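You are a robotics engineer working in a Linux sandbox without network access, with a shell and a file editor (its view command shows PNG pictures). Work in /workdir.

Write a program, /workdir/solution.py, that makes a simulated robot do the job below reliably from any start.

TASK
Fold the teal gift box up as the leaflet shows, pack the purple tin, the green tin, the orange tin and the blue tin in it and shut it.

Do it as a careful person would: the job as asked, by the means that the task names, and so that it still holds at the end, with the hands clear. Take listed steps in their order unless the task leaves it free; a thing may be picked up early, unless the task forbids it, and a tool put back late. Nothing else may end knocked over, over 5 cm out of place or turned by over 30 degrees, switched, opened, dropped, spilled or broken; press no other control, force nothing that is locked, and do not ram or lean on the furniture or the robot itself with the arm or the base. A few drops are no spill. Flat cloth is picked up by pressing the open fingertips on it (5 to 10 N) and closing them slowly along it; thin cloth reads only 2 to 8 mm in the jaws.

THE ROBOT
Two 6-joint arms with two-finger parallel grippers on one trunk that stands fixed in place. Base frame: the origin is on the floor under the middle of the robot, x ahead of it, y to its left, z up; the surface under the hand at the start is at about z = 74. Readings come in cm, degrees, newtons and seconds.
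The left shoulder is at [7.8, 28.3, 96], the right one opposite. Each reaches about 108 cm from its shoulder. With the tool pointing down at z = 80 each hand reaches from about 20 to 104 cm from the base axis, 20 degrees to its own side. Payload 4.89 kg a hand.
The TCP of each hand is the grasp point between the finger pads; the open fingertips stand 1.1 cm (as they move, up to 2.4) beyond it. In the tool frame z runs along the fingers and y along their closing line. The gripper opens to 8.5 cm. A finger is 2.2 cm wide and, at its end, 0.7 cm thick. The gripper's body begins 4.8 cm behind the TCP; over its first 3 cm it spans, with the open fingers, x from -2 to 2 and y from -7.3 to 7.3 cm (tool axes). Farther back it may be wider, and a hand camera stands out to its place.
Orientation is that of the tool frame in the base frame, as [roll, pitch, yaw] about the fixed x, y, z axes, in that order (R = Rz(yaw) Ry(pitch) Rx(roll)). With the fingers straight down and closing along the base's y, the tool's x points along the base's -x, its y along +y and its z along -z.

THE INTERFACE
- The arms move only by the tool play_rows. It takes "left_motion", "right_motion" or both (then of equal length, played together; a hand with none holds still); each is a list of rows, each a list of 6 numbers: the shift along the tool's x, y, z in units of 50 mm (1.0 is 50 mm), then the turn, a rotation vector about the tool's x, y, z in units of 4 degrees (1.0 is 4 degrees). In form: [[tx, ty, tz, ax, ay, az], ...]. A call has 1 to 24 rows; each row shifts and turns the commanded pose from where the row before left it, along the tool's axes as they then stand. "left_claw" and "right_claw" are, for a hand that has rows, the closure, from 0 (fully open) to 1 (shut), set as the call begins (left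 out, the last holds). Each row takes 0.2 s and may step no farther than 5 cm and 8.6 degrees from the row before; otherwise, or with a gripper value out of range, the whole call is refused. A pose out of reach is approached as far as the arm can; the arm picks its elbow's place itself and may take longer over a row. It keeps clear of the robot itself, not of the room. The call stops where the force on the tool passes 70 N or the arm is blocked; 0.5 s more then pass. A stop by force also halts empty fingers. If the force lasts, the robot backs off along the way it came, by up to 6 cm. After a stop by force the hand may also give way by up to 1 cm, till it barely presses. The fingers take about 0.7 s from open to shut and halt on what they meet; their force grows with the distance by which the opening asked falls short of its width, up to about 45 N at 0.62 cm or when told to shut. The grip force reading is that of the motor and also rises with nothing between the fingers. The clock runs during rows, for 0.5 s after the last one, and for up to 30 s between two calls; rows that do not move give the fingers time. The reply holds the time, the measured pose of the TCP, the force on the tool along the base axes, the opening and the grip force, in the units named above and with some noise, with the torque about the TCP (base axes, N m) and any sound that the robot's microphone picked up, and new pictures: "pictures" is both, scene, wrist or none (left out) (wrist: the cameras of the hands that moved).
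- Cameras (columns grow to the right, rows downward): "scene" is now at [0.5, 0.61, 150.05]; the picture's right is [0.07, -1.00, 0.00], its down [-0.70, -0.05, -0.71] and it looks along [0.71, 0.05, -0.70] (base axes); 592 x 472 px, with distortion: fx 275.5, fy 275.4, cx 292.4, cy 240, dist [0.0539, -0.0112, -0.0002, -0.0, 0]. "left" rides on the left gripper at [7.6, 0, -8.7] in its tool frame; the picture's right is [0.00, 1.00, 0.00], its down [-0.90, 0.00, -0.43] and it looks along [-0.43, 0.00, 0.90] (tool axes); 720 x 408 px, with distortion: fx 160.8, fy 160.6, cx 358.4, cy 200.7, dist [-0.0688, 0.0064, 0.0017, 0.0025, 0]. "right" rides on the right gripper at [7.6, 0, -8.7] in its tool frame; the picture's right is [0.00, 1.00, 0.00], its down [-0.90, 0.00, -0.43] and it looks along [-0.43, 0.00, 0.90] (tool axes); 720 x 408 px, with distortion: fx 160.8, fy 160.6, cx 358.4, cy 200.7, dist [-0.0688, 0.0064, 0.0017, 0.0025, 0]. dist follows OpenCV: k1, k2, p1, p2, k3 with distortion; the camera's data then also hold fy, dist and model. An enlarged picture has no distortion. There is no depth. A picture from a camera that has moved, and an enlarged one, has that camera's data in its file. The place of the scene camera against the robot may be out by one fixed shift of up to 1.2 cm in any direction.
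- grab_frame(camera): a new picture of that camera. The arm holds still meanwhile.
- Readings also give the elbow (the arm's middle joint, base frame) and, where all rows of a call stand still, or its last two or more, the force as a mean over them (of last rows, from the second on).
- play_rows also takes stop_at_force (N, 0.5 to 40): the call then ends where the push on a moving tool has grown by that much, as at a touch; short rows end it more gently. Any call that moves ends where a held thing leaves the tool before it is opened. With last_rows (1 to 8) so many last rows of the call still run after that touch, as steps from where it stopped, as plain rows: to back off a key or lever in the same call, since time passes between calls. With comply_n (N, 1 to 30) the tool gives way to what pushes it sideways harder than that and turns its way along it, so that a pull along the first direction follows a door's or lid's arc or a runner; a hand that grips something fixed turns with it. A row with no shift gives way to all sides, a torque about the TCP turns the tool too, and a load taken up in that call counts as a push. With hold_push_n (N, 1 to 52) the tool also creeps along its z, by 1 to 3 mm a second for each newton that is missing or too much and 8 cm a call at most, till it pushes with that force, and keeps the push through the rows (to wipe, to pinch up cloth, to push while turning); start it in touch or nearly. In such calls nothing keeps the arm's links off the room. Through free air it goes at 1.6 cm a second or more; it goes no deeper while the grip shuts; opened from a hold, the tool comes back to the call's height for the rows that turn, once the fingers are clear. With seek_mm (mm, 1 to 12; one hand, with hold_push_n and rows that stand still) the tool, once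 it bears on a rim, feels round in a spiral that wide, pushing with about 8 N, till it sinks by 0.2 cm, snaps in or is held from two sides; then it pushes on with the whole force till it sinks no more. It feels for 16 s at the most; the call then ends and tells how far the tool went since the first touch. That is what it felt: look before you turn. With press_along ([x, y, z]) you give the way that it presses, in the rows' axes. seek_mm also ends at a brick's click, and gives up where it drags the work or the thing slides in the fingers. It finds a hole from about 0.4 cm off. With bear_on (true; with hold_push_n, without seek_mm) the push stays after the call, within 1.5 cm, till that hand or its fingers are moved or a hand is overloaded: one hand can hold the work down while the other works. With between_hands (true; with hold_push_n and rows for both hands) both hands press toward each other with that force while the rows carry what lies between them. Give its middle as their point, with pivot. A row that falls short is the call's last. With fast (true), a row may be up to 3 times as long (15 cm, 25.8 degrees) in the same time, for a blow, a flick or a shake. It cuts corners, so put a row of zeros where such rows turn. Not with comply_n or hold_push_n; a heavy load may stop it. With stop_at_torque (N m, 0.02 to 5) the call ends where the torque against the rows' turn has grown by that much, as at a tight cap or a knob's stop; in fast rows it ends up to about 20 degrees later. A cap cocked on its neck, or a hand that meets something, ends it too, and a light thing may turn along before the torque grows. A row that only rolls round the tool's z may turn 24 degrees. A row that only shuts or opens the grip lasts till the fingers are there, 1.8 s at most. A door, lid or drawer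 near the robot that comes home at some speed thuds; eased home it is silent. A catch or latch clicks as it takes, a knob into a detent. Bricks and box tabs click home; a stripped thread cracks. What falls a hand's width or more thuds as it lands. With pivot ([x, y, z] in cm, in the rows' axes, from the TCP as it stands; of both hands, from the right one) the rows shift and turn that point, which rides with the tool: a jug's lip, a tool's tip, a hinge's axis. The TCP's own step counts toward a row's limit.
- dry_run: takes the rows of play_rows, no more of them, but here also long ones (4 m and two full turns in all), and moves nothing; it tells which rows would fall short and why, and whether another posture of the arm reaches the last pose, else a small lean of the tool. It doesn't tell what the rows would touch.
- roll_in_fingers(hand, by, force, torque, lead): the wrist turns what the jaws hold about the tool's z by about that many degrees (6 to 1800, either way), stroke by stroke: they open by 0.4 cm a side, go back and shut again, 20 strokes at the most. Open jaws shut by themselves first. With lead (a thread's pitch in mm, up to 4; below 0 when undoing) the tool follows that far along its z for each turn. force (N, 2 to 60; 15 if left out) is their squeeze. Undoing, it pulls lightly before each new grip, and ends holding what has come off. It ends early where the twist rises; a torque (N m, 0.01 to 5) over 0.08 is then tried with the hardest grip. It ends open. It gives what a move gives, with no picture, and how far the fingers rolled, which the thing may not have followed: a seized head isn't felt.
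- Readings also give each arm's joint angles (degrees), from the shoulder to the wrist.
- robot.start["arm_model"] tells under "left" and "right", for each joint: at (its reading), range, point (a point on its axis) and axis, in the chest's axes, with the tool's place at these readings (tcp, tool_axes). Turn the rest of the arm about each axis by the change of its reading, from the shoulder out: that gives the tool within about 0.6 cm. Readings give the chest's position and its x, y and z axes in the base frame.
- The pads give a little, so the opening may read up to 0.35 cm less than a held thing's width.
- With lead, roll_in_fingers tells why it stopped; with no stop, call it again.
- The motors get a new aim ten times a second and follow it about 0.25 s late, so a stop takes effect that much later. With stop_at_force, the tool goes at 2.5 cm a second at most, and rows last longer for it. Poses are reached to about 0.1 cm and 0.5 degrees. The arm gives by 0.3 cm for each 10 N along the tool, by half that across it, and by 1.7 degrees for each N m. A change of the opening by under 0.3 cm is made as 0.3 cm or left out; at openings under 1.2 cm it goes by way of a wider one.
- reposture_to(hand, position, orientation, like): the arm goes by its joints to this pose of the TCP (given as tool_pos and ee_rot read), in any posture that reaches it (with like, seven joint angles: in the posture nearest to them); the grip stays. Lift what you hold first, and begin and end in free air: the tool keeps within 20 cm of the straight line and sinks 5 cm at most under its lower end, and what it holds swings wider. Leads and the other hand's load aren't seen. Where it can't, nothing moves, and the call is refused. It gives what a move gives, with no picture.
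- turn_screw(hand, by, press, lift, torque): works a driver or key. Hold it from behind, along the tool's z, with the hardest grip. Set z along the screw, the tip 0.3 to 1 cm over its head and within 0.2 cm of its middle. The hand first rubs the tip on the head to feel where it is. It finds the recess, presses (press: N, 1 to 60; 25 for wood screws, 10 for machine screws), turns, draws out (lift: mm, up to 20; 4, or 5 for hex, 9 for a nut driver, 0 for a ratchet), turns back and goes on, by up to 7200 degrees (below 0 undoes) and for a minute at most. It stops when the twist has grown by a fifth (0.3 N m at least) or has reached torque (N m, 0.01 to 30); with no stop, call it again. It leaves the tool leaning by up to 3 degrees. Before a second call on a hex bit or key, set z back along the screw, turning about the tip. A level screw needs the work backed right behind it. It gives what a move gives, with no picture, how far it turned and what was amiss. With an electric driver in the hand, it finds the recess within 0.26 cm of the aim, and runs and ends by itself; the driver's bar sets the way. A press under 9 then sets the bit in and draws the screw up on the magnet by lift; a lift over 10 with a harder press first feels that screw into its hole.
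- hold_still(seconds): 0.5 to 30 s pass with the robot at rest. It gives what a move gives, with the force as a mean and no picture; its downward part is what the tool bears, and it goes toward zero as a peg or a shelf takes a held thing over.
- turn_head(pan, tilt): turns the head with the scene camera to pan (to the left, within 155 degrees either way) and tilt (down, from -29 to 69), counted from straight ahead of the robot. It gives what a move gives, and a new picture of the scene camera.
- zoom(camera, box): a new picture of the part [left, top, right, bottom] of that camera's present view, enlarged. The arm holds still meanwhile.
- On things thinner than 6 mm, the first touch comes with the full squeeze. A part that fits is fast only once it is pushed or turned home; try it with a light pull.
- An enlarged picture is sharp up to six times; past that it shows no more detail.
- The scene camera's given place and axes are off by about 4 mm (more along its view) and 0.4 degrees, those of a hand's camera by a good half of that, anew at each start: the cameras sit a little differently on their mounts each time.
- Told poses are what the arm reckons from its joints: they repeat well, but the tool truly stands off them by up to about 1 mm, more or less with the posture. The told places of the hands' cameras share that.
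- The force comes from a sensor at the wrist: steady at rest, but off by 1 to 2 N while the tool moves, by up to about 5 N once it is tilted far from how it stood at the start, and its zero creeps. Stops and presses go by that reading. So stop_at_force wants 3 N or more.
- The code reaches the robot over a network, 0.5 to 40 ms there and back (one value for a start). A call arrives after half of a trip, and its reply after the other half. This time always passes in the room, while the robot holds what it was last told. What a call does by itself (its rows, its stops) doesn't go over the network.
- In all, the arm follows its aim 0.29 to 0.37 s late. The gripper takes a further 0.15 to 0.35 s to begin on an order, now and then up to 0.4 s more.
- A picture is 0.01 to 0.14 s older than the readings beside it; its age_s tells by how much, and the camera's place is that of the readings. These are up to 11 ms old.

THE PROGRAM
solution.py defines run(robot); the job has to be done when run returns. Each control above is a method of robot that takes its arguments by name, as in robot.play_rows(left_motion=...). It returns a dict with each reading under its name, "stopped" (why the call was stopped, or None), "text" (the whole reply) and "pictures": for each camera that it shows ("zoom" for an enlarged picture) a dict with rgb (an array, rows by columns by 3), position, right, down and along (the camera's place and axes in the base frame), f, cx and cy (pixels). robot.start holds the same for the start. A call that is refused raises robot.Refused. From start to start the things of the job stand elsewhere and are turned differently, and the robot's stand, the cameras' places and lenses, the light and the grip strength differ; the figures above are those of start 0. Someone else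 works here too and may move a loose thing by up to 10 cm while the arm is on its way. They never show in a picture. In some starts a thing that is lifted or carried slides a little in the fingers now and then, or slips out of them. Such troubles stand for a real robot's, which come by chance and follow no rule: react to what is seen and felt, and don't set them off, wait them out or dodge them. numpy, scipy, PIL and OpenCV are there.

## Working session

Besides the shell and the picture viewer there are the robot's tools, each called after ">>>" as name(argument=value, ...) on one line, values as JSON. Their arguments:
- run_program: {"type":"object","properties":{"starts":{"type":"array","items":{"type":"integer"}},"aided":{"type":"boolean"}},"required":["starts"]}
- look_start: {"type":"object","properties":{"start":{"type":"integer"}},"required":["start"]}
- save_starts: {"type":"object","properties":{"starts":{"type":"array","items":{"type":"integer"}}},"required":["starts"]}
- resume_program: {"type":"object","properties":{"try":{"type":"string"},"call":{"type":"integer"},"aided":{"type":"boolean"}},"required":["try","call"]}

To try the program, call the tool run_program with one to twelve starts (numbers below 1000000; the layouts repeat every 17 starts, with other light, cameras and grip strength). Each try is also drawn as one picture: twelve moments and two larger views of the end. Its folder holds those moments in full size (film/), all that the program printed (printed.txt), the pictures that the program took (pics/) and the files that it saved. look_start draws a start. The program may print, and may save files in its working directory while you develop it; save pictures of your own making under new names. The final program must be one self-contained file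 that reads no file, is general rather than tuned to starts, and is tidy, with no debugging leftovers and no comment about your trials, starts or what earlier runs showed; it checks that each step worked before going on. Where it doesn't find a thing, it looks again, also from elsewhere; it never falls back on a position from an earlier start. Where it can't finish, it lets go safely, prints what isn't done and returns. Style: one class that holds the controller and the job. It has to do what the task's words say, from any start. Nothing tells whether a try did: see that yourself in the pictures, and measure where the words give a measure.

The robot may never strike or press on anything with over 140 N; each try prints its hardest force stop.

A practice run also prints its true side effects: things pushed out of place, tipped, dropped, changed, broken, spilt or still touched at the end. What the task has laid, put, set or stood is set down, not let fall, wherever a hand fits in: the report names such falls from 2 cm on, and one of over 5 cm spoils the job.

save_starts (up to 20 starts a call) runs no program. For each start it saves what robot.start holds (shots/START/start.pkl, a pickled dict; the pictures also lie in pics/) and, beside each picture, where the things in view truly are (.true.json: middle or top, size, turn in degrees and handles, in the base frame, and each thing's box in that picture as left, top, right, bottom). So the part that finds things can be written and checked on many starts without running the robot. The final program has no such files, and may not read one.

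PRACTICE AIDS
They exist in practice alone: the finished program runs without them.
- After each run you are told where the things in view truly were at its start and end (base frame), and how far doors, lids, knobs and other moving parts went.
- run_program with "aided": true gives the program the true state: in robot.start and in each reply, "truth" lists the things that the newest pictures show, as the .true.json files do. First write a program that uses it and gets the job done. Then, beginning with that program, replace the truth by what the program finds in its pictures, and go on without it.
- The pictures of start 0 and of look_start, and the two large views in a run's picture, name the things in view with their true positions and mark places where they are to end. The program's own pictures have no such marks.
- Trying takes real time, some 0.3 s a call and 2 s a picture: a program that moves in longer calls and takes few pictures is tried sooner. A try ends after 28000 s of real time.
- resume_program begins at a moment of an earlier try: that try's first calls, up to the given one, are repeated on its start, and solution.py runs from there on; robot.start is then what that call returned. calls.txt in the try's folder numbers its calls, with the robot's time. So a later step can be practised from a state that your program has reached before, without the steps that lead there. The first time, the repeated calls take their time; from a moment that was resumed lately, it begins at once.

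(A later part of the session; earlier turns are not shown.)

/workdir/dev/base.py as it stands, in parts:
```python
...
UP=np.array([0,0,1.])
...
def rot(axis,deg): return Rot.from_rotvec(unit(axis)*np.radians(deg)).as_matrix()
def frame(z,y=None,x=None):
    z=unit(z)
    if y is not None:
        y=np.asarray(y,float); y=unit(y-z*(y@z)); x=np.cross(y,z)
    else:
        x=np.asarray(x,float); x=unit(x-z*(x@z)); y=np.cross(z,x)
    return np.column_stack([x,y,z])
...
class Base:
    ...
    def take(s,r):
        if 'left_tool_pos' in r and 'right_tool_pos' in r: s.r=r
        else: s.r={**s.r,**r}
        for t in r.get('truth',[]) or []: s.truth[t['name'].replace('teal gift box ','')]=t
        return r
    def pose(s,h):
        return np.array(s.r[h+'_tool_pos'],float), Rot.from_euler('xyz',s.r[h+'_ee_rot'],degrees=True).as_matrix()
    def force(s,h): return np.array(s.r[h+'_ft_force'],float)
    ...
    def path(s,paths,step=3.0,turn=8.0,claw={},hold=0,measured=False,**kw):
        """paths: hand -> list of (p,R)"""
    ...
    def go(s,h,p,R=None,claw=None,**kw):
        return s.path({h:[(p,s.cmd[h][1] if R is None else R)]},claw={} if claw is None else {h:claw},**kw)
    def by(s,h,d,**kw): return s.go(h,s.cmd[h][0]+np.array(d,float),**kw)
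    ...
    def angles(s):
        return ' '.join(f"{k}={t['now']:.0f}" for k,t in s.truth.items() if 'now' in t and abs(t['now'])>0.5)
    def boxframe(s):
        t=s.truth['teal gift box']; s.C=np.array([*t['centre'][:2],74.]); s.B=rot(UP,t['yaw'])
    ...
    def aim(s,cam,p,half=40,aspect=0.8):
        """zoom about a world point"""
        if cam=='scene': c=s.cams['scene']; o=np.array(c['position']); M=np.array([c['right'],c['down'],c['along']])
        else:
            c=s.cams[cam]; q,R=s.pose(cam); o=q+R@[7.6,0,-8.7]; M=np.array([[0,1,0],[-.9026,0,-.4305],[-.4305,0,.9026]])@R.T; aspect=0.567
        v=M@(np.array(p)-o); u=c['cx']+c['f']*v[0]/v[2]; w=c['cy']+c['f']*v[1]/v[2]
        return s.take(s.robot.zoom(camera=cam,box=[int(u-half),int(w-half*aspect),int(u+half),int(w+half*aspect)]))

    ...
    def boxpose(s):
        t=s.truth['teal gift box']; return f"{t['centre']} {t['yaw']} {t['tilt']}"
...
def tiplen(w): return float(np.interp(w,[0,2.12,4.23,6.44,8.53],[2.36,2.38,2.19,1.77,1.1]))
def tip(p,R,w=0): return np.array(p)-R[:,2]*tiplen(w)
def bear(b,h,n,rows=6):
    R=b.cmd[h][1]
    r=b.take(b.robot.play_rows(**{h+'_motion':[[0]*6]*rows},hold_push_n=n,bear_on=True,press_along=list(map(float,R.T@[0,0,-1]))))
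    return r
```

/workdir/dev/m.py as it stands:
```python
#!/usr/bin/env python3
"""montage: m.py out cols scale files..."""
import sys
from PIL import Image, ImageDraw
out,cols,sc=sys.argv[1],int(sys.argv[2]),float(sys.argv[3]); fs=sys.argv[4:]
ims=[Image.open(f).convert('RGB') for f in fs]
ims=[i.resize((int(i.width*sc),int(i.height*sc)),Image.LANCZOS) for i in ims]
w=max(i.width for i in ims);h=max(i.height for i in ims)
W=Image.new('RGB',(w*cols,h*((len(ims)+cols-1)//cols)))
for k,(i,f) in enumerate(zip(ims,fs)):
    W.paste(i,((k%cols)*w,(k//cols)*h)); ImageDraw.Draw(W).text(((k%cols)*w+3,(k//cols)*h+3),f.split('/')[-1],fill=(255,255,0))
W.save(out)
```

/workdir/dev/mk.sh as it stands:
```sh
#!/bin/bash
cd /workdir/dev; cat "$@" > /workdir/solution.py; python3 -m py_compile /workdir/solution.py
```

>>> run_program(starts=[3], aided=true)

```text
start 3: the program ran to its end; ended at 94 s after 57 calls; force stops 0; side effects: wj box lid is still touched; picture: runs/018_start3/film.png
truly, at the start (base frame, cm): teal gift box middle [71.8, -8.5, 74.1], turned -13.0 degrees; purple tin middle [61.8, -35.0, 75.1], turned 94.0 degrees; teal gift box inside top [71.8, -8.3, 74.3], turned -13.0 degrees; green tin middle [78.5, 32.1, 75.1], turned -63.0 degrees; orange tin middle [86.6, -34.6, 75.1], turned -85.0 degrees; blue tin middle [89.0, 24.0, 75.1], turned -32.0 degrees; teal gift box left lid wing middle [67.7, 14.5, 74.1], turned to 0.0 degrees (shut 90.0, open 0.0); teal gift box lid flap middle [79.0, 21.6, 74.1], turned to 0.0 degrees (shut 90.0, open 0.0); teal gift box lid middle [76.7, 12.1, 74.1], turned to 0.0 degrees (shut 90.0, open 0.0); teal gift box left front ear middle [59.2, -16.8, 74.1], turned to -0.0 degrees (shut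 90.0, open 0.0); teal gift box inner wall middle [68.1, -23.8, 74.1], turned to 0.0 degrees (shut 90.0, open 0.0); teal gift box wall top middle [68.7, -21.4, 74.1], turned to -0.0 degrees (shut 90.0, open 0.0); teal gift box front wall middle [69.3, -19.0, 74.1], turned to -0.0 degrees (shut 90.0, open 0.0); teal gift box left back ear middle [64.3, 4.4, 74.1], turned to 0.0 degrees (shut 90.0, open 0.0); teal gift box right lid wing middle [85.9, 10.2, 74.1], turned to 0.0 degrees (shut 90.0, open 0.0); teal gift box back wall middle [74.3, 2.0, 74.1], turned to -0.0 degrees (shut 90.0, open 0.0)
truly, at the end (base frame, cm): teal gift box middle [72.2, -8.5, 74.2], turned -12.0 degrees; purple tin middle [61.8, -35.0, 75.1], turned 94.0 degrees; teal gift box inside top [72.3, -8.3, 74.3], turned -12.0 degrees; green tin middle [78.5, 32.1, 75.1], turned -63.0 degrees; orange tin middle [86.6, -34.6, 75.1], turned -85.0 degrees; blue tin middle [89.0, 24.0, 75.1], turned -32.0 degrees; teal gift box lid middle [76.8, 12.1, 74.1], turned to 0.2 degrees (shut 90.0, open 0.0); teal gift box back wall middle [74.6, 2.1, 74.1], turned to -0.2 degrees (shut 90.0, open 0.0); teal gift box lid flap middle [78.9, 21.7, 74.7], turned to 20.0 degrees (shut 90.0, open 0.0); teal gift box right lid wing middle [85.9, 10.4, 74.7], turned to 19.1 degrees (shut 90.0, open 0.0); teal gift box left lid wing middle [67.7, 14.4, 74.2], turned to 0.4 degrees (shut 90.0, open 0.0); teal gift box right back ear middle [84.6, -0.2, 74.2], turned to 0.7 degrees (shut 90.0, open 0.0); teal gift box left back ear middle [64.6, 4.2, 74.7], turned to 0.1 degrees (shut 90.0, open 0.0); teal gift box right side middle [82.3, -10.7, 74.2], turned to 0.1 degrees (shut 90.0, open 0.0); teal gift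 box left side middle [62.2, -6.3, 74.7], turned to 15.1 degrees (shut 90.0, open 0.0); teal gift box front wall middle [69.9, -19.1, 74.2], turned to 0.0 degrees (shut 90.0, open 0.0)
truly, parts that move: teal gift box left lid wing turns from 90 (shut) to 0 (open) degrees: 0 at the start, -0.1 to 0.5 on the way, 0.4 at the end; teal gift box lid flap turns from 90 (shut) to 0 (open) degrees: 0 at the start, 0 to 47.7 on the way, 20 at the end; teal gift box lid turns from 90 (shut) to 0 (open) degrees: 0 at the start, -0.2 to 0.2 on the way, 0.2 at the end; teal gift box left front ear turns from 90 (shut) to 0 (open) degrees: -0 at the start, -0 to -0 on the way, -0 at the end; teal gift box inner wall turns from 90 (shut) to 0 (open) degrees: 0 at the start, 0 to 0 on the way, -0 at the end; teal gift box wall top turns from 90 (shut) to 0 (open) degrees: -0 at the start, -0 to -0 on the way, -0 at the end; teal gift box front wall turns from 90 (shut) to 0 (open) degrees: -0 at the start, -0 to -0 on the way, 0 at the end; teal gift box left back ear turns from 90 (shut) to 0 (open) degrees: 0 at the start, 0 to 0.1 on the way, 0.1 at the end
left side out 17 5 0 5  (N7 Z7 u-0.17 z0.00) (N15 Z7 u-0.39 z-0.01) (N15 Z5 u-0.46 z-0.02) (N16 Z6 u-0.54 z-0.02) -> a=39.9 N11.7 Z2.5 rest 15.1 [72.2, -8.5, 74.1] -13.0 0 K [ 0.60  0.30 33.40]
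  stopped: stopped in row 3 (right hand): the held thing left the tool; the commanded pose is now the measured one
right side in 17 8 7 5  (N2 Z7 u-0.07 z0.22) (N8 Z6 u-0.51 z0.18) (N9 Z7 u-0.91 z0.20) (N10 Z8 u-1.19 z0.19) (N10 Z8 u-1.55 z0.20) (N10 Z8 u-1.87 z0.22) -> a=0.1 N1.4 Z-4.9 rest 0.1 [72.2, -8.5, 74.1] -13.0 0 K [-0.20  0.40 35.30]
  stopped: stopped in row 3 (left hand): the held thing left the tool; the commanded pose is now the measured one
  stopped: stopped in row 4 (left hand): the held thing left the tool; the commanded pose is now the measured one
left lid wing in 17 8 7 5  (N10 Z12 u-0.15 z0.20) (N9 Z8 u-0.54 z0.25) (N8 Z7 u-0.89 z0.29) (N9 Z7 u-1.32 z0.27) (N11 Z10 u-1.64 z0.22) (N9 Z8 u-2.04 z0.25) -> a=0.4 N0.2 Z-4.8 rest 0.4 [72.2, -8.5, 74.2] -13.0 0 K [-4.10 -1.50 35.10]
right lid wing out 20 8 0 5  (N3 Z5 u-0.19 z-0.02) (N16 Z6 u-0.38 z0.00) (N18 Z6 u-0.41 z0.00) (N21 Z8 u-0.44 z-0.01) -> a=46.7 N10.6 Z2.5 rest 19.1 [72.2, -8.5, 74.2] -12.0 0 K [-5.50  0.10 35.10]
lid flap out 20 14 0 5  (N8 Z11 u0.11 z0.01) (N19 Z13 u-0.02 z0.00) -> a=47.7 N10.6 Z5.2 rest 20.0 [72.2, -8.5, 74.2] -12.0 0 K [-4.90 -0.70 35.10]
```

```bash
cd /workdir
cat > dev/f1.py <<'EOF'
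def sind(a): return np.sin(np.radians(a))
def cosd(a): return np.cos(np.radians(a))
class Fold(Base):
    F,K='right','left'
    def mean(s,h): return np.array(s.r.get(h+'_mean force',s.force(h)),float)
    def A(s,k): return s.truth[k]['now']
    def show(s,p=None,half=45):
        s.aim('scene',s.W(0,0,2) if p is None else p,half)
    def hold(s,h,x,y,lean,w=6.4,n=35,z=.27,high=8):
        D,W=s.D,s.W; sg=np.sign(lean)
        R=rot(D(1,0,0),-lean)@frame([0,0,-1],x=D(0,sg,0))
        s.go(h,tip(W(x,y,high),R,w),R,claw=1-w/8.53,step=4.5)
        s.go(h,tip(W(x,y,z+1.1*sind(abs(lean))+.1),R,w)); bear(s,h,n)
    def crack(s,h,H,u,L,R,N=17,Fz=7,amax=55,shrink=0,high=7):
        off=R[:,2]*tiplen(0)-u*.7
        E=H+u*L; E[2]=74
        s.go(h,E+u*1.0+UP*high-off,R,claw=1,step=4.5)
        s.go(h,E+u*1.0+UP*.6-off,hold=2); F0=s.mean(h)
        s.path({h:[(E+u*1.0-UP*Fz/21-off,R),(E-u*.3-UP*Fz/21-off,R)]},step=.6,hold=2)
        log=''
        for i in range(6):
            F=s.mean(h)-F0; q=s.pose(h)[0]+off-E
            log+=f" (N{F@u:.0f} Z{F[2]:.0f} u{q@u:.2f} z{q[2]:.2f})"
            if F@u>N-2 and F[2]>Fz*.5: break
            s.by(h,-u*np.clip((N-F@u)/18,-.3,.6)-UP*np.clip((Fz-F[2])/21,-.3,.4),hold=2)
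        p0=s.cmd[h][0].copy(); p0[2]=s.pose(h)[0][2]
        P=[]
        for a in np.linspace(0,amax,7):
            r=L-shrink*min(1,a/25)
            P.append((p0+UP*r*sind(a)-u*(L-r*cosd(a))+u*np.interp(a,[30,55],[0,.4]),R))
        s.path({h:P},hold=2); F=s.mean(h)-F0
        print(f"  crack{log} -> N{F@u:.1f} Z{F[2]:.1f}",s.angles())
        return q@u,F0
    def onface(s,P,u,a,L,R,gap=0,over=1.45):
        """tool position with the shut fingers' back on a panel that hinges at P and stands at angle a"""
        d=u*cosd(a)+UP*sind(a); n=u*sind(a)-UP*cosd(a)
        if a<=90: t=P+d*L+n*(.135+gap)+u*1.4-UP*over
        else:
            f=min((-1.4*u+.55*UP,-.7*u),key=lambda f:f@n)
            t=P+d*(L-over+.55)+n*(.135+gap)-f
        t[2]=max(t[2],74.4)
        return tip(t,R)
    def flap(s,h,H,u,L,cam,top,wait,name,N=17):
        R=frame([0,0,-1],x=cam)
        m,F0=s.crack(h,H,u,L,R,N)
        H=H+u*m
        at=lambda a,g=0:s.onface(H,u,a,L,R,g)
        out=at(0)+u*.5
        s.path({h:[(np.array([*out[:2],s.cmd[h][0][2]]),R),(out,R)]+[(at(a),R) for a in np.linspace(25,top,12)]},hold=2); print('  top:',s.A(name),s.mean(h)-F0)
        if wait: s.take(s.robot.hold_still(seconds=wait))
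        s.path({h:[(at(a),R) for a in np.linspace(top,60,6)]+[(at(60)+u*.5+UP*4,R)]}); print('  rest:',s.A(name),s.angles(),s.boxpose(),s.r['clock'])
    def side(s,sx,top=133,wait=8):
        s.boxframe()
        s.flap(s.F,s.W(sx*8.1,-2.5,.135),s.D(sx,0,0),4.35,s.D(0,-1,0),top,wait,('left' if sx<0 else 'right')+' side')
    def ear(s,h,sx,sy,top=150,wait=3):
        s.boxframe(); D,W=s.D,s.W
        sn='left' if sx<0 else 'right'; name=sn+(' front ear' if sy<0 else ' back ear')
        a=s.A(sn+' side'); z=2.3
        assert a>55
        R=frame([0,0,-1],x=D(0,sy,0))
        H=W(sx*(8.1+3.0/np.tan(np.radians(a))),sy*8.4,z)
        def at(e,gap=0):
            d=D(-sx*sind(e),sy*cosd(e),0); n=D(sx*cosd(e),sy*sind(e),0)
            hw=1.1*abs(n@R[:,0])+1.3*abs(n@R[:,1])
            return tip(H+d*3.4+n*(hw+.135+gap),R)
        s.go(h,at(0,1.3)+UP*5,R,claw=1,step=4.5)
        s.go(h,at(0,1.3),hold=2); F0=s.mean(h)
        s.path({h:[(at(e),R) for e in np.linspace(0,top,13)]},hold=2); print('  ear top:',s.A(name),s.B.T@(s.mean(h)-F0),s.A(sn+' side'))
        if wait: s.take(s.robot.hold_still(seconds=wait))
        s.path({h:[(at(e),R) for e in np.linspace(top,65,6)]+[(at(65)+UP*5,R)]}); print('  rest:',s.angles(),s.boxpose(),s.r['clock'])
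    def chain(s,H,u,t1,b):
        d=lambda a:u*cosd(a)+UP*sind(a)
        return H+4.35*d(t1)+.6*d(t1+min(90,.6*b))
    def front(s):
        s.boxframe(); D,W=s.D,s.W; h=s.F
        u=D(0,-1,0); H=W(0,-8.65,.135); R=frame([0,0,-1],x=D(-1,0,0))
        m,F0=s.crack(h,H,u,9.15,R,N=11,amax=50,shrink=.5)
        H=H+u*m
        at=lambda t1,b,o=1.7:s.onface(s.chain(H,u,t1,b),u,t1+b,4.2,R,0,o)
        out=at(0,0)+u*.3
        s.path({h:[(np.array([*out[:2],s.cmd[h][0][2]]),R),(out,R)]},hold=2); print('  released',s.angles())
        for seg in ([(15,10,2),(30,15,2),(45,20)],[(58,25),(70,30)],[(80,33),(88,36)],[(90,50),(90,70)]):
            s.path({h:[(at(*v),R) for v in seg]},step=1,hold=2); print('  ',seg[-1],s.B.T@(s.mean(h)-F0),s.angles(),s.boxpose())
EOF
cat > dev/r.py <<'EOF'
def run(robot):
    b=Fold(robot); b.boxframe()
    b.hold('left',0,2.5,35,w=4.5)
    b.side(-1); b.side(1); b.show()
    b.ear('right',1,-1); b.ear('right',-1,-1); b.show()
    b.front(); b.show(); b.aim('left',b.W(0,-8,3),110)
EOF
dev/mk.sh base.py f1.py r.py
```

```text
(no output)
```

>>> run_program(starts=[3], aided=true)

```text
start 3: the program crashed; ended at 70 s after 26 calls; force stops 0; side effects: wj box is still touched; picture: runs/019_start3/film.png
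truly, at the start (base frame, cm): teal gift box middle [71.8, -8.5, 74.1], turned -13.0 degrees; purple tin middle [61.8, -35.0, 75.1], turned 94.0 degrees; teal gift box inside top [71.8, -8.3, 74.3], turned -13.0 degrees; green tin middle [78.5, 32.1, 75.1], turned -63.0 degrees; orange tin middle [86.6, -34.6, 75.1], turned -85.0 degrees; blue tin middle [89.0, 24.0, 75.1], turned -32.0 degrees; teal gift box left lid wing middle [67.7, 14.5, 74.1], turned to 0.0 degrees (shut 90.0, open 0.0); teal gift box lid flap middle [79.0, 21.6, 74.1], turned to 0.0 degrees (shut 90.0, open 0.0); teal gift box lid middle [76.7, 12.1, 74.1], turned to 0.0 degrees (shut 90.0, open 0.0); teal gift box left front ear middle [59.2, -16.8, 74.1], turned to -0.0 degrees (shut 90.0, open 0.0); teal gift box inner wall middle [68.1, -23.8, 74.1], turned to 0.0 degrees (shut 90.0, open 0.0); teal gift box wall top middle [68.7, -21.4, 74.1], turned to -0.0 degrees (shut 90.0, open 0.0); teal gift box front wall middle [69.3, -19.0, 74.1], turned to -0.0 degrees (shut 90.0, open 0.0); teal gift box left back ear middle [64.3, 4.4, 74.1], turned to 0.0 degrees (shut 90.0, open 0.0); teal gift box right lid wing middle [85.9, 10.2, 74.1], turned to 0.0 degrees (shut 90.0, open 0.0); teal gift box back wall middle [74.3, 2.0, 74.1], turned to -0.0 degrees (shut 90.0, open 0.0)
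truly, at the end (base frame, cm): teal gift box middle [72.0, -8.5, 74.1], turned -13.0 degrees; purple tin middle [61.8, -35.0, 75.1], turned 94.0 degrees; teal gift box inside top [72.0, -8.3, 74.3], turned -13.0 degrees; green tin middle [78.5, 32.1, 75.1], turned -63.0 degrees; orange tin middle [86.6, -34.6, 75.1], turned -85.0 degrees; blue tin middle [89.0, 24.0, 75.1], turned -32.0 degrees; teal gift box right front ear middle [76.1, -18.4, 77.0], turned to 82.2 degrees (shut 90.0, open 0.0); teal gift box back wall middle [74.5, 2.1, 74.1], turned to 0.3 degrees (shut 90.0, open 0.0); teal gift box right side middle [80.6, -10.5, 76.2], turned to 71.4 degrees (shut 90.0, open 0.0); teal gift box left side middle [62.0, -6.1, 74.5], turned to 9.9 degrees (shut 90.0, open 0.0); teal gift box right back ear middle [83.1, 0.0, 76.2], turned to 0.1 degrees (shut 90.0, open 0.0); teal gift box front wall middle [69.5, -19.0, 74.2], turned to 0.0 degrees (shut 90.0, open 0.0); teal gift box wall top middle [68.9, -21.4, 74.2], turned to -0.0 degrees (shut 90.0, open 0.0); teal gift box inner wall middle [68.3, -23.8, 74.2], turned to -0.0 degrees (shut 90.0, open 0.0); teal gift box left back ear middle [64.5, 4.4, 74.5], turned to 0.2 degrees (shut 90.0, open 0.0); teal gift box lid middle [76.9, 12.1, 74.2], turned to -0.3 degrees (shut 90.0, open 0.0)
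truly, parts that move: teal gift box left lid wing turns from 90 (shut) to 0 (open) degrees: 0 at the start, 0 to 0 on the way, 0 at the end; teal gift box lid flap turns from 90 (shut) to 0 (open) degrees: 0 at the start, 0 to 0 on the way, 0 at the end; teal gift box lid turns from 90 (shut) to 0 (open) degrees: 0 at the start, -0.3 to 0 on the way, -0.3 at the end; teal gift box left front ear turns from 90 (shut) to 0 (open) degrees: -0 at the start, -0 to -0 on the way, 0 at the end; teal gift box inner wall turns from 90 (shut) to 0 (open) degrees: 0 at the start, 0 to 0 on the way, -0 at the end; teal gift box wall top turns from 90 (shut) to 0 (open) degrees: -0 at the start, -0 to -0 on the way, -0 at the end; teal gift box front wall turns from 90 (shut) to 0 (open) degrees: -0 at the start, -0 to -0 on the way, 0 at the end; teal gift box left back ear turns from 90 (shut) to 0 (open) degrees: 0 at the start, 0 to 0.2 on the way, 0.2 at the end
  crack (N6 Z9 u-0.10 z-0.01) (N16 Z9 u-0.37 z0.01) -> N-0.0 Z-0.4 left side=10
  top: 9.9 [-0.53 -0.91  0.12]
  rest: 9.9 left side=10 [72.1, -8.5, 74.1] -13.0 0 32.6
  crack (N3 Z5 u-0.09 z-0.02) (N15 Z5 u-0.37 z-0.02) (N16 Z6 u-0.40 z-0.02) -> N0.1 Z-0.4 right side=14 left side=10
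  top: 124.0 [-8.33 -0.11 20.78]
  rest: 75.9 right side=76 left side=10 [72.0, -8.4, 74.1] -13.0 0 58.1
  ear top: 143.8 [-0.46 -0.72 -0.07] 71.8
  rest: right side=71 left side=10 right front ear=82 [72.0, -8.5, 74.1] -13.0 0 70.3
Traceback (most recent call last):
  File "solution.py", line 187, in run
    b.ear('right',1,-1); b.ear('right',-1,-1); b.show()
                         ~~~~~^^^^^^^^^^^^^^^
  File "solution.py", line 158, in ear
    assert a>55
           ^^^^
AssertionError
```

```bash
cd /workdir && python3 - <<'EOF'
import re
s=open('dev/f1.py').read()
a=s.index("    def flap(s"); b=s.index("    def side(s")
s=s[:a]+'''    def onside(s,H,u,a,L,R,over=1.2):
        d=u*cosd(a)+UP*sind(a); n=u*sind(a)-UP*cosd(a)
        t=H+d*L+n*.135+u*1.1-UP*over if a<=90 else H+d*(L-over)+n*.135+u*1.1
        return tip(t,R)
    def flap(s,h,H,u,L,cam,top,wait,name,N=17,shift=0,cam2=None):
        R=frame([0,0,-1],x=cam)
        m,F0=s.crack(h,H,u,L,R,N,amax=40)
        H=H+u*(m+.15)+cam*shift
        R2=frame([0,0,-1],x=cam2)
        at=lambda a:s.onside(H,u,a,L,R2)
        P=lambda r,z:tip(H+u*(r+1.1)+UP*(z-.135),R2)
        s.path({h:[(P(L+1,2),R),(P(L+1,2),R2)]},turn=8.5); print('  cracked',s.A(name))
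        s.path({h:[(P(L+.5,.15),R2),(P(L-.3,.15),R2),(P(L-.9,.15),R2),(P(L-1,.6),R2)]+[(at(a),R2) for a in np.linspace(45,top,9)]},hold=2); print('  top:',s.A(name),s.B.T@(s.mean(h)-F0))
        if wait: s.take(s.robot.hold_still(seconds=wait))
        s.path({h:[(at(a),R2) for a in np.linspace(top,60,6)]+[(at(60)+u*.5+UP*4,R2)]}); print('  rest:',s.A(name),s.angles(),s.boxpose(),s.r['clock'])
'''+s[b:]
s=s.replace("+' side')\n    def ear","+' side',shift=2,cam2=s.D(-1,0,0))\n    def ear")
s=s.replace("+u*np.interp(a,[30,55],[0,.4])","").replace("np.linspace(0,amax,7)","np.linspace(0,amax,5)").replace("amax=50,shrink=.5","amax=40,shrink=.5")
open('dev/f1.py','w').write(s)
EOF
dev/mk.sh base.py f1.py r.py
```

```text
(no output)
```

>>> run_program(starts=[3], aided=true)

```text
start 3: the program ran to its end; ended at 112 s after 46 calls; force stops 0; side effects: wj box is still touched; picture: runs/020_start3/film.png
truly, at the start (base frame, cm): teal gift box middle [71.8, -8.5, 74.1], turned -13.0 degrees; purple tin middle [61.8, -35.0, 75.1], turned 94.0 degrees; teal gift box inside top [71.8, -8.3, 74.3], turned -13.0 degrees; green tin middle [78.5, 32.1, 75.1], turned -63.0 degrees; orange tin middle [86.6, -34.6, 75.1], turned -85.0 degrees; blue tin middle [89.0, 24.0, 75.1], turned -32.0 degrees; teal gift box left lid wing middle [67.7, 14.5, 74.1], turned to 0.0 degrees (shut 90.0, open 0.0); teal gift box lid flap middle [79.0, 21.6, 74.1], turned to 0.0 degrees (shut 90.0, open 0.0); teal gift box lid middle [76.7, 12.1, 74.1], turned to 0.0 degrees (shut 90.0, open 0.0); teal gift box left front ear middle [59.2, -16.8, 74.1], turned to -0.0 degrees (shut 90.0, open 0.0); teal gift box inner wall middle [68.1, -23.8, 74.1], turned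 to 0.0 degrees (shut 90.0, open 0.0); teal gift box wall top middle [68.7, -21.4, 74.1], turned to -0.0 degrees (shut 90.0, open 0.0); teal gift box front wall middle [69.3, -19.0, 74.1], turned to -0.0 degrees (shut 90.0, open 0.0); teal gift box left back ear middle [64.3, 4.4, 74.1], turned to 0.0 degrees (shut 90.0, open 0.0); teal gift box right lid wing middle [85.9, 10.2, 74.1], turned to 0.0 degrees (shut 90.0, open 0.0); teal gift box back wall middle [74.3, 2.0, 74.1], turned to -0.0 degrees (shut 90.0, open 0.0)
truly, at the end (base frame, cm): teal gift box middle [72.2, -8.5, 74.1], turned -13.0 degrees; purple tin middle [61.8, -35.0, 75.1], turned 94.0 degrees; teal gift box inside top [72.2, -8.3, 74.3], turned -13.0 degrees; green tin middle [78.5, 32.1, 75.1], turned -63.0 degrees; orange tin middle [86.6, -34.6, 75.1], turned -85.0 degrees; blue tin middle [89.0, 24.0, 75.1], turned -32.0 degrees; teal gift box back wall middle [74.6, 2.1, 74.1], turned to 0.3 degrees (shut 90.0, open 0.0); teal gift box right front ear middle [76.2, -18.4, 77.0], turned to 81.8 degrees (shut 90.0, open 0.0); teal gift box left front ear middle [64.0, -15.6, 77.0], turned to 80.9 degrees (shut 90.0, open 0.0); teal gift box left side middle [63.5, -6.5, 76.2], turned to 71.5 degrees (shut 90.0, open 0.0); teal gift box right side middle [80.7, -10.5, 76.2], turned to 72.8 degrees (shut 90.0, open 0.0); teal gift box front wall middle [69.7, -19.0, 74.1], turned to -0.0 degrees (shut 90.0, open 0.0); teal gift box wall top middle [69.1, -21.4, 74.2], turned to 5.2 degrees (shut 90.0, open 0.0); teal gift box left back ear middle [66.0, 4.0, 76.2], turned to 0.2 degrees (shut 90.0, open 0.0); teal gift box right back ear middle [83.2, 0.0, 76.2], turned to -0.1 degrees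 (shut 90.0, open 0.0); teal gift box inner wall middle [68.6, -23.8, 74.4], turned to -1.1 degrees (shut 90.0, open 0.0)
truly, parts that move: teal gift box left lid wing turns from 90 (shut) to 0 (open) degrees: 0 at the start, 0 to 0 on the way, 0 at the end; teal gift box lid flap turns from 90 (shut) to 0 (open) degrees: 0 at the start, 0 to 0 on the way, 0 at the end; teal gift box lid turns from 90 (shut) to 0 (open) degrees: 0 at the start, -0.3 to 0 on the way, -0.3 at the end; teal gift box left front ear turns from 90 (shut) to 0 (open) degrees: -0 at the start, -0 to 141.7 on the way, 80.9 at the end; teal gift box inner wall turns from 90 (shut) to 0 (open) degrees: 0 at the start, -1.1 to 0 on the way, -1.1 at the end; teal gift box wall top turns from 90 (shut) to 0 (open) degrees: -0 at the start, -0 to 5.2 on the way, 5.2 at the end; teal gift box front wall turns from 90 (shut) to 0 (open) degrees: -0 at the start, -0 to -0 on the way, -0 at the end; teal gift box left back ear turns from 90 (shut) to 0 (open) degrees: 0 at the start, 0 to 0.2 on the way, 0.2 at the end
  crack (N6 Z9 u-0.10 z-0.01) (N16 Z9 u-0.37 z0.01) -> N10.9 Z1.9 left side=39
  cracked 14.7
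  top: 126.8 [-2.63  0.22  4.91]
  rest: 74.9 left side=75 [72.3, -8.5, 74.1] -12.0 0 34.8
  crack (N3 Z6 u-0.14 z0.00) (N14 Z6 u-0.38 z-0.01) (N16 Z6 u-0.47 z0.00) -> N9.3 Z1.9 right side=43 left side=75
  cracked 17.3
  top: 130.1 [4.21 1.83 2.19]
  rest: 77.0 right side=77 left side=75 [72.1, -8.5, 74.1] -13.0 0 63.9
  ear top: 143.3 [-0.45 -1.13  0.08] 73.7
  rest: right side=73 left side=75 right front ear=82 [72.1, -8.5, 74.1] -13.0 0 77.9
  ear top: 141.7 [-0.20 -1.34  0.21] 72.1
  rest: left front ear=81 right side=73 left side=72 right front ear=82 [72.1, -8.5, 74.1] -13.0 0 91.3
  crack (N6 Z4 u-0.18 z-0.01) (N12 Z9 u-0.26 z0.00) -> N-0.1 Z-0.2 left front ear=81 inner wall=-1 wall top=5 right side=73 left side=72 right front ear=82
  released left front ear=81 inner wall=-1 wall top=5 right side=73 left side=72 right front ear=82
   (45, 20) [-0.42 -0.16 -0.06] left front ear=81 inner wall=-1 wall top=5 right side=73 left side=72 right front ear=82 [72.2, -8.5, 74.1] -13.0 0
   (70, 30) [-0.77 -0.48  0.25] left front ear=81 inner wall=-1 wall top=5 right side=73 left side=72 right front ear=82 [72.2, -8.5, 74.1] -13.0 0
   (88, 36) [-0.50 -0.62  0.13] left front ear=81 inner wall=-1 wall top=5 right side=73 left side=72 right front ear=82 [72.2, -8.5, 74.1] -13.0 0
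   (90, 70) [-0.67  0.03  0.20] left front ear=81 inner wall=-1 wall top=5 right side=73 left side=72 right front ear=82 [72.2, -8.5, 74.1] -13.0 0
```

```bash
cd /workdir && sed -n 28,46p runs/020_start3/calls.txt; ls runs/020_start3/pics; python3 dev/m.py pics/t.png 2 1 runs/020_start3/pics/*zoom*.png
```

```text
28 77.9 s play_rows
29 80.4 s play_rows
30 81.9 s play_rows
31 85.5 s play_rows
32 89.0 s hold_still
33 91.3 s play_rows
34 91.3 s zoom
35 94.4 s play_rows
36 96.0 s play_rows
37 98.1 s play_rows
38 99.3 s play_rows
39 101.4 s play_rows
40 103.2 s play_rows
41 105.9 s play_rows
42 108.1 s play_rows
43 110.0 s play_rows
44 111.8 s play_rows
45 111.9 s zoom
46 111.9 s zoom
000_left.json
000_left.png
000_right.json
000_right.png
000_scene.json
000_scene.png
032_zoom.json
032_zoom.png
048_zoom.json
048_zoom.png
062_zoom.json
062_zoom.png
063_zoom.json
063_zoom.png
```

View /workdir/pics/t.png

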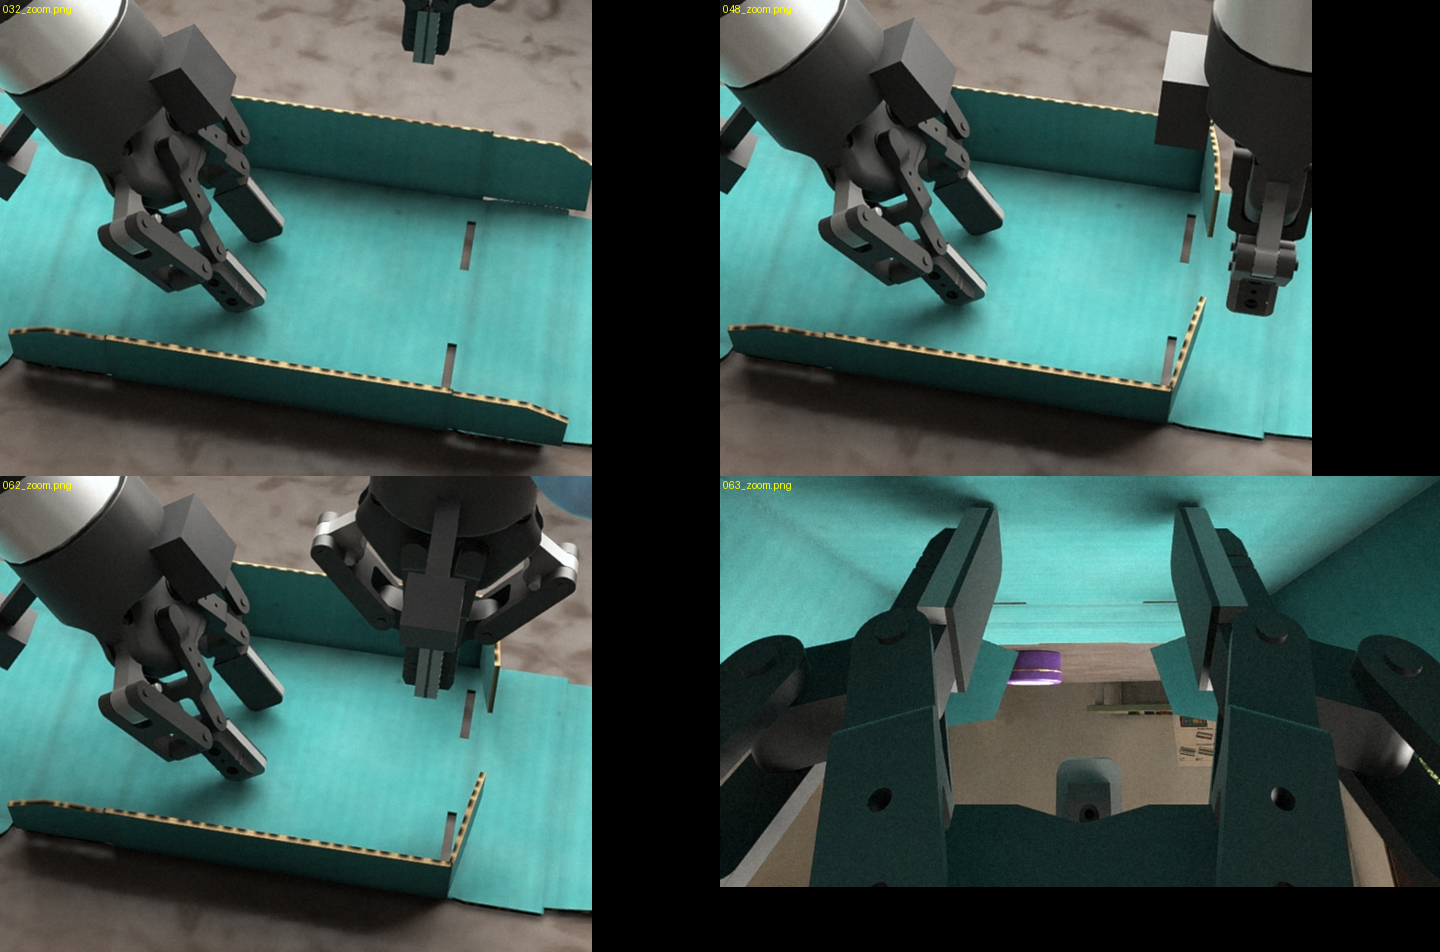

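```bash
cd /workdir && cat > dev/r.py <<'EOF'
def run(robot):
    s=Fold(robot); s.boxframe(); D,W=s.D,s.W; h='right'
    u=D(0,-1,0); H=W(0,-8.65,.135); R=frame([0,0,-1],x=D(-1,0,0)); L=9.15
    def ang(): return f"fw {s.A('front wall')} wt {s.A('wall top')} iw {s.A('inner wall')}"
    for N,Fz in ((12,7),(12,7),(18,7)):
        off=R[:,2]*tiplen(0)-u*.7
        E=H+u*L; E[2]=74
        s.go(h,E+u*1.5+UP*7-off,R,claw=1,step=4.5)
        s.go(h,E+u*1.5+UP*.6-off,hold=2); F0=s.mean(h); print('start',ang())
        s.path({h:[(E+u*1.5-UP*Fz/21-off,R),(E-u*.3-UP*Fz/21-off,R)]},step=.6,hold=2)
        for i in range(6):
            F=s.mean(h)-F0; q=s.pose(h)[0]+off-E
            print(f" (N{F@u:.0f} Z{F[2]:.0f} u{q@u:.2f} z{q[2]:.2f})",ang())
            if F@u>N-2 and F[2]>Fz*.5: break
            s.by(h,-u*np.clip((N-F@u)/18,-.3,.6)-UP*np.clip((Fz-F[2])/21,-.3,.4),hold=2)
        p0=s.cmd[h][0].copy(); p0[2]=s.pose(h)[0][2]
        for z in (0,.25,.5,1,1.5,2,3,4):
            s.go(h,p0+UP*z-u*(z*z/2/6),hold=2)
            F=s.mean(h)-F0; q=s.pose(h)[0]+off-E
            print(f"   z{z} (N{F@u:.1f} Z{F[2]:.1f} u{q@u:.2f} z{q[2]:.2f})",ang())
            if F@u<1: break
        else: break
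EOF
dev/mk.sh base.py f1.py r.py
```

```text
(no output)
```

>>> resume_program(try="020_start3", call=33, aided=true)

```text
start 3: the program ran to its end; ended at 109 s after 15 calls; force stops 0; side effects: wj box is still touched; wj box inner is still touched; picture: runs/021_start3/film.png
truly, at the start (base frame, cm): teal gift box middle [71.8, -8.5, 74.1], turned -13.0 degrees; purple tin middle [61.8, -35.0, 75.1], turned 94.0 degrees; teal gift box inside top [71.8, -8.3, 74.3], turned -13.0 degrees; green tin middle [78.5, 32.1, 75.1], turned -63.0 degrees; orange tin middle [86.6, -34.6, 75.1], turned -85.0 degrees; blue tin middle [89.0, 24.0, 75.1], turned -32.0 degrees; teal gift box left lid wing middle [67.7, 14.5, 74.1], turned to 0.0 degrees (shut 90.0, open 0.0); teal gift box lid flap middle [79.0, 21.6, 74.1], turned to 0.0 degrees (shut 90.0, open 0.0); teal gift box lid middle [76.7, 12.1, 74.1], turned to 0.0 degrees (shut 90.0, open 0.0); teal gift box left front ear middle [59.2, -16.8, 74.1], turned to -0.0 degrees (shut 90.0, open 0.0); teal gift box inner wall middle [68.1, -23.8, 74.1], turned to 0.0 degrees (shut 90.0, open 0.0); teal gift box wall top middle [68.7, -21.4, 74.1], turned to -0.0 degrees (shut 90.0, open 0.0); teal gift box front wall middle [69.3, -19.0, 74.1], turned to -0.0 degrees (shut 90.0, open 0.0); teal gift box left back ear middle [64.3, 4.4, 74.1], turned to 0.0 degrees (shut 90.0, open 0.0); teal gift box right lid wing middle [85.9, 10.2, 74.1], turned to 0.0 degrees (shut 90.0, open 0.0); teal gift box back wall middle [74.3, 2.0, 74.1], turned to -0.0 degrees (shut 90.0, open 0.0)
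truly, at the end (base frame, cm): teal gift box middle [72.2, -8.4, 74.1], turned -13.0 degrees; purple tin middle [61.8, -35.0, 75.1], turned 94.0 degrees; teal gift box inside top [72.2, -8.3, 74.3], turned -13.0 degrees; teal gift box inner wall middle [68.8, -23.0, 76.8], turned to 14.5 degrees (shut 90.0, open 0.0); teal gift box wall top middle [69.2, -21.3, 75.1], turned to 21.6 degrees (shut 90.0, open 0.0); teal gift box back wall middle [74.6, 2.1, 74.1], turned to 0.3 degrees (shut 90.0, open 0.0); teal gift box front wall middle [69.7, -18.9, 74.5], turned to 10.4 degrees (shut 90.0, open 0.0); teal gift box left side middle [63.6, -6.4, 76.2], turned to 71.5 degrees (shut 90.0, open 0.0); teal gift box right side middle [80.7, -10.4, 76.2], turned to 72.8 degrees (shut 90.0, open 0.0); teal gift box left front ear middle [64.0, -15.5, 77.0], turned to 80.9 degrees (shut 90.0, open 0.0); teal gift box right front ear middle [76.2, -18.3, 77.0], turned to 81.8 degrees (shut 90.0, open 0.0); teal gift box left back ear middle [66.0, 4.0, 76.2], turned to 0.2 degrees (shut 90.0, open 0.0); teal gift box right back ear middle [83.2, 0.0, 76.2], turned to -0.1 degrees (shut 90.0, open 0.0); teal gift box lid middle [77.0, 12.1, 74.2], turned to -0.3 degrees (shut 90.0, open 0.0); teal gift box left lid wing middle [67.9, 14.5, 74.2], turned to -0.0 degrees (shut 90.0, open 0.0); teal gift box right lid wing middle [86.1, 10.3, 74.2], turned to -0.0 degrees (shut 90.0, open 0.0)
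truly, parts that move: teal gift box left lid wing turns from 90 (shut) to 0 (open) degrees: 0 at the start, 0 to 0 on the way, -0 at the end; teal gift box lid flap turns from 90 (shut) to 0 (open) degrees: 0 at the start, 0 to 0 on the way, 0 at the end; teal gift box lid turns from 90 (shut) to 0 (open) degrees: 0 at the start, -0.3 to 0 on the way, -0.3 at the end; teal gift box left front ear turns from 90 (shut) to 0 (open) degrees: -0 at the start, -0 to 141.7 on the way, 80.9 at the end; teal gift box inner wall turns from 90 (shut) to 0 (open) degrees: 0 at the start, 0 to 14.5 on the way, 14.5 at the end; teal gift box wall top turns from 90 (shut) to 0 (open) degrees: -0 at the start, -0 to 21.6 on the way, 21.6 at the end; teal gift box front wall turns from 90 (shut) to 0 (open) degrees: -0 at the start, -0 to 10.4 on the way, 10.4 at the end; teal gift box left back ear turns from 90 (shut) to 0 (open) degrees: 0 at the start, 0 to 0.2 on the way, 0.2 at the end
start fw 0.0 wt -0.0 iw -0.0
 (N5 Z9 u-0.13 z-0.03) fw -0.0 wt -0.0 iw -0.0
 (N12 Z7 u-0.23 z0.00) fw -0.0 wt -0.0 iw -0.0
   z0 (N10.9 Z0.7 u-0.26 z0.01) fw 0.0 wt -0.0 iw -0.0
   z0.25 (N10.5 Z-0.1 u-0.26 z0.18) fw 0.6 wt 0.6 iw 0.5
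   z0.5 (N10.9 Z0.2 u-0.29 z0.45) fw 1.3 wt 1.8 iw 1.6
   z1 (N11.0 Z0.6 u-0.37 z1.00) fw 2.3 wt 4.4 iw 4.1
   z1.5 (N10.6 Z1.1 u-0.48 z1.48) fw 3.5 wt 6.4 iw 6.0
   z2 (N9.7 Z1.3 u-0.62 z1.98) fw 5.2 wt 8.2 iw 7.6
   z3 (N10.2 Z2.4 u-1.04 z3.04) fw 7.9 wt 13.1 iw 12.3
   z4 (N8.3 Z2.7 u-1.74 z4.09) fw 10.4 wt 21.6 iw 14.5
```

```bash
cd /workdir && python3 - <<'EOF'
s=open('dev/f1.py').read()
a=s.index("        P=[]\n        for a in np.linspace(0,amax"); b=s.index("        s.path({h:P},hold=2); F=s.mean(h)-F0")
s=s[:a]+'''        arc=arc or L
        P=[(p0+UP*arc*sind(a)-u*arc*(1-cosd(a)),R) for a in amax*np.linspace(0,1,rows)**1.3]
'''+s[b:]
s=s.replace("amax=55,shrink=0,high=7","amax=40,arc=None,rows=7,high=7").replace("N=11,amax=40,shrink=.5","N=12,amax=45,arc=6,rows=11")
open('dev/f1.py','w').write(s)
EOF
cat > dev/r.py <<'EOF'
def run(robot):
    b=Fold(robot); b.boxframe()
    b.front(); b.show(b.W(0,-5,2))
EOF
dev/mk.sh base.py f1.py r.py
```

```text
(no output)
```

>>> resume_program(try="020_start3", call=33, aided=true)

```text
start 3: the program ran to its end; ended at 113 s after 14 calls; force stops 0; side effects: wj box is still touched; picture: runs/022_start3/film.png
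truly, at the start (base frame, cm): teal gift box middle [71.8, -8.5, 74.1], turned -13.0 degrees; purple tin middle [61.8, -35.0, 75.1], turned 94.0 degrees; teal gift box inside top [71.8, -8.3, 74.3], turned -13.0 degrees; green tin middle [78.5, 32.1, 75.1], turned -63.0 degrees; orange tin middle [86.6, -34.6, 75.1], turned -85.0 degrees; blue tin middle [89.0, 24.0, 75.1], turned -32.0 degrees; teal gift box left lid wing middle [67.7, 14.5, 74.1], turned to 0.0 degrees (shut 90.0, open 0.0); teal gift box lid flap middle [79.0, 21.6, 74.1], turned to 0.0 degrees (shut 90.0, open 0.0); teal gift box lid middle [76.7, 12.1, 74.1], turned to 0.0 degrees (shut 90.0, open 0.0); teal gift box left front ear middle [59.2, -16.8, 74.1], turned to -0.0 degrees (shut 90.0, open 0.0); teal gift box inner wall middle [68.1, -23.8, 74.1], turned to 0.0 degrees (shut 90.0, open 0.0); teal gift box wall top middle [68.7, -21.4, 74.1], turned to -0.0 degrees (shut 90.0, open 0.0); teal gift box front wall middle [69.3, -19.0, 74.1], turned to -0.0 degrees (shut 90.0, open 0.0); teal gift box left back ear middle [64.3, 4.4, 74.1], turned to 0.0 degrees (shut 90.0, open 0.0); teal gift box right lid wing middle [85.9, 10.2, 74.1], turned to 0.0 degrees (shut 90.0, open 0.0); teal gift box back wall middle [74.3, 2.0, 74.1], turned to -0.0 degrees (shut 90.0, open 0.0)
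truly, at the end (base frame, cm): teal gift box middle [72.2, -8.5, 74.1], turned -13.0 degrees; purple tin middle [61.8, -35.0, 75.1], turned 94.0 degrees; teal gift box inside top [72.2, -8.3, 74.3], turned -13.0 degrees; green tin middle [78.5, 32.1, 75.1], turned -63.0 degrees; orange tin middle [86.6, -34.6, 75.1], turned -85.0 degrees; teal gift box back wall middle [74.6, 2.1, 74.1], turned to 0.3 degrees (shut 90.0, open 0.0); teal gift box left front ear middle [64.0, -15.6, 77.0], turned to 80.9 degrees (shut 90.0, open 0.0); teal gift box right front ear middle [76.2, -18.4, 77.0], turned to 81.8 degrees (shut 90.0, open 0.0); teal gift box left side middle [63.5, -6.5, 76.2], turned to 71.5 degrees (shut 90.0, open 0.0); teal gift box right side middle [80.7, -10.5, 76.2], turned to 72.8 degrees (shut 90.0, open 0.0); teal gift box front wall middle [69.7, -19.0, 74.1], turned to -0.0 degrees (shut 90.0, open 0.0); teal gift box wall top middle [69.1, -21.4, 74.2], turned to 10.6 degrees (shut 90.0, open 0.0); teal gift box left back ear middle [66.0, 4.0, 76.2], turned to 0.2 degrees (shut 90.0, open 0.0); teal gift box right back ear middle [83.2, 0.0, 76.2], turned to -0.1 degrees (shut 90.0, open 0.0); teal gift box inner wall middle [68.6, -23.8, 74.6], turned to -1.1 degrees (shut 90.0, open 0.0); teal gift box lid middle [77.0, 12.1, 74.2], turned to -0.3 degrees (shut 90.0, open 0.0)
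truly, parts that move: teal gift box left lid wing turns from 90 (shut) to 0 (open) degrees: 0 at the start, 0 to 0 on the way, -0 at the end; teal gift box lid flap turns from 90 (shut) to 0 (open) degrees: 0 at the start, 0 to 0 on the way, 0 at the end; teal gift box lid turns from 90 (shut) to 0 (open) degrees: 0 at the start, -0.3 to 0 on the way, -0.3 at the end; teal gift box left front ear turns from 90 (shut) to 0 (open) degrees: -0 at the start, -0 to 80.9 on the way, 80.9 at the end; teal gift box inner wall turns from 90 (shut) to 0 (open) degrees: 0 at the start, -1.1 to 14.8 on the way, -1.1 at the end; teal gift box wall top turns from 90 (shut) to 0 (open) degrees: -0 at the start, -0 to 33.2 on the way, 10.6 at the end; teal gift box front wall turns from 90 (shut) to 0 (open) degrees: -0 at the start, -0 to 7.1 on the way, -0 at the end; teal gift box left back ear turns from 90 (shut) to 0 (open) degrees: 0 at the start, 0 to 0.2 on the way, 0.2 at the end
  crack (N6 Z8 u-0.13 z-0.01) (N12 Z6 u-0.25 z0.00) -> N6.9 Z3.0 left front ear=81 left side=72 right side=73 front wall=7 wall top=33 inner wall=15 right front ear=82
  released left front ear=81 left side=72 right side=73 wall top=11 inner wall=-1 right front ear=82
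   (45, 20) [-0.23 -0.03 -0.31] left front ear=81 left side=72 right side=73 wall top=11 inner wall=-1 right front ear=82 [72.2, -8.5, 74.1] -13.0 0
   (70, 30) [-0.21 -0.12  0.04] left front ear=81 left side=72 right side=73 wall top=11 inner wall=-1 right front ear=82 [72.2, -8.5, 74.1] -13.0 0
   (88, 36) [-0.03 -0.27  0.08] left front ear=81 left side=72 right side=73 wall top=11 inner wall=-1 right front ear=82 [72.2, -8.5, 74.1] -13.0 0
   (90, 70) [-0.40  0.02  0.22] left front ear=81 left side=72 right side=73 wall top=11 inner wall=-1 right front ear=82 [72.2, -8.5, 74.1] -13.0 0
```

```bash
cd /workdir && python3 - <<'EOF'
s=open('dev/f1.py').read()
s=s.replace('''        arc=arc or L
        P=[(p0+UP*arc*sind(a)-u*arc*(1-cosd(a)),R) for a in amax*np.linspace(0,1,rows)**1.3]
''','''        r=lambda a:L-shrink*min(1,a/20)
        P=[(p0+UP*r(a)*sind(a)-u*(L-r(a)*cosd(a)),R) for a in amax*np.linspace(0,1,rows)**1.3]
''')
s=s.replace("arc=None","shrink=0").replace("N=12,amax=45,arc=6,rows=11","N=12,amax=62,shrink=.2,rows=16")
s=s.replace("(out,R)]},hold=2); print('  released'","(out+UP*.5,R)]},hold=2); print('  released'")
s=s.replace("[(15,10,2),(30,15,2),(45,20)]","[(15,10,2.2),(30,15,2.2),(45,20,2)]")
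open('dev/f1.py','w').write(s)
EOF
dev/mk.sh base.py f1.py r.py
```

```text
(no output)
```

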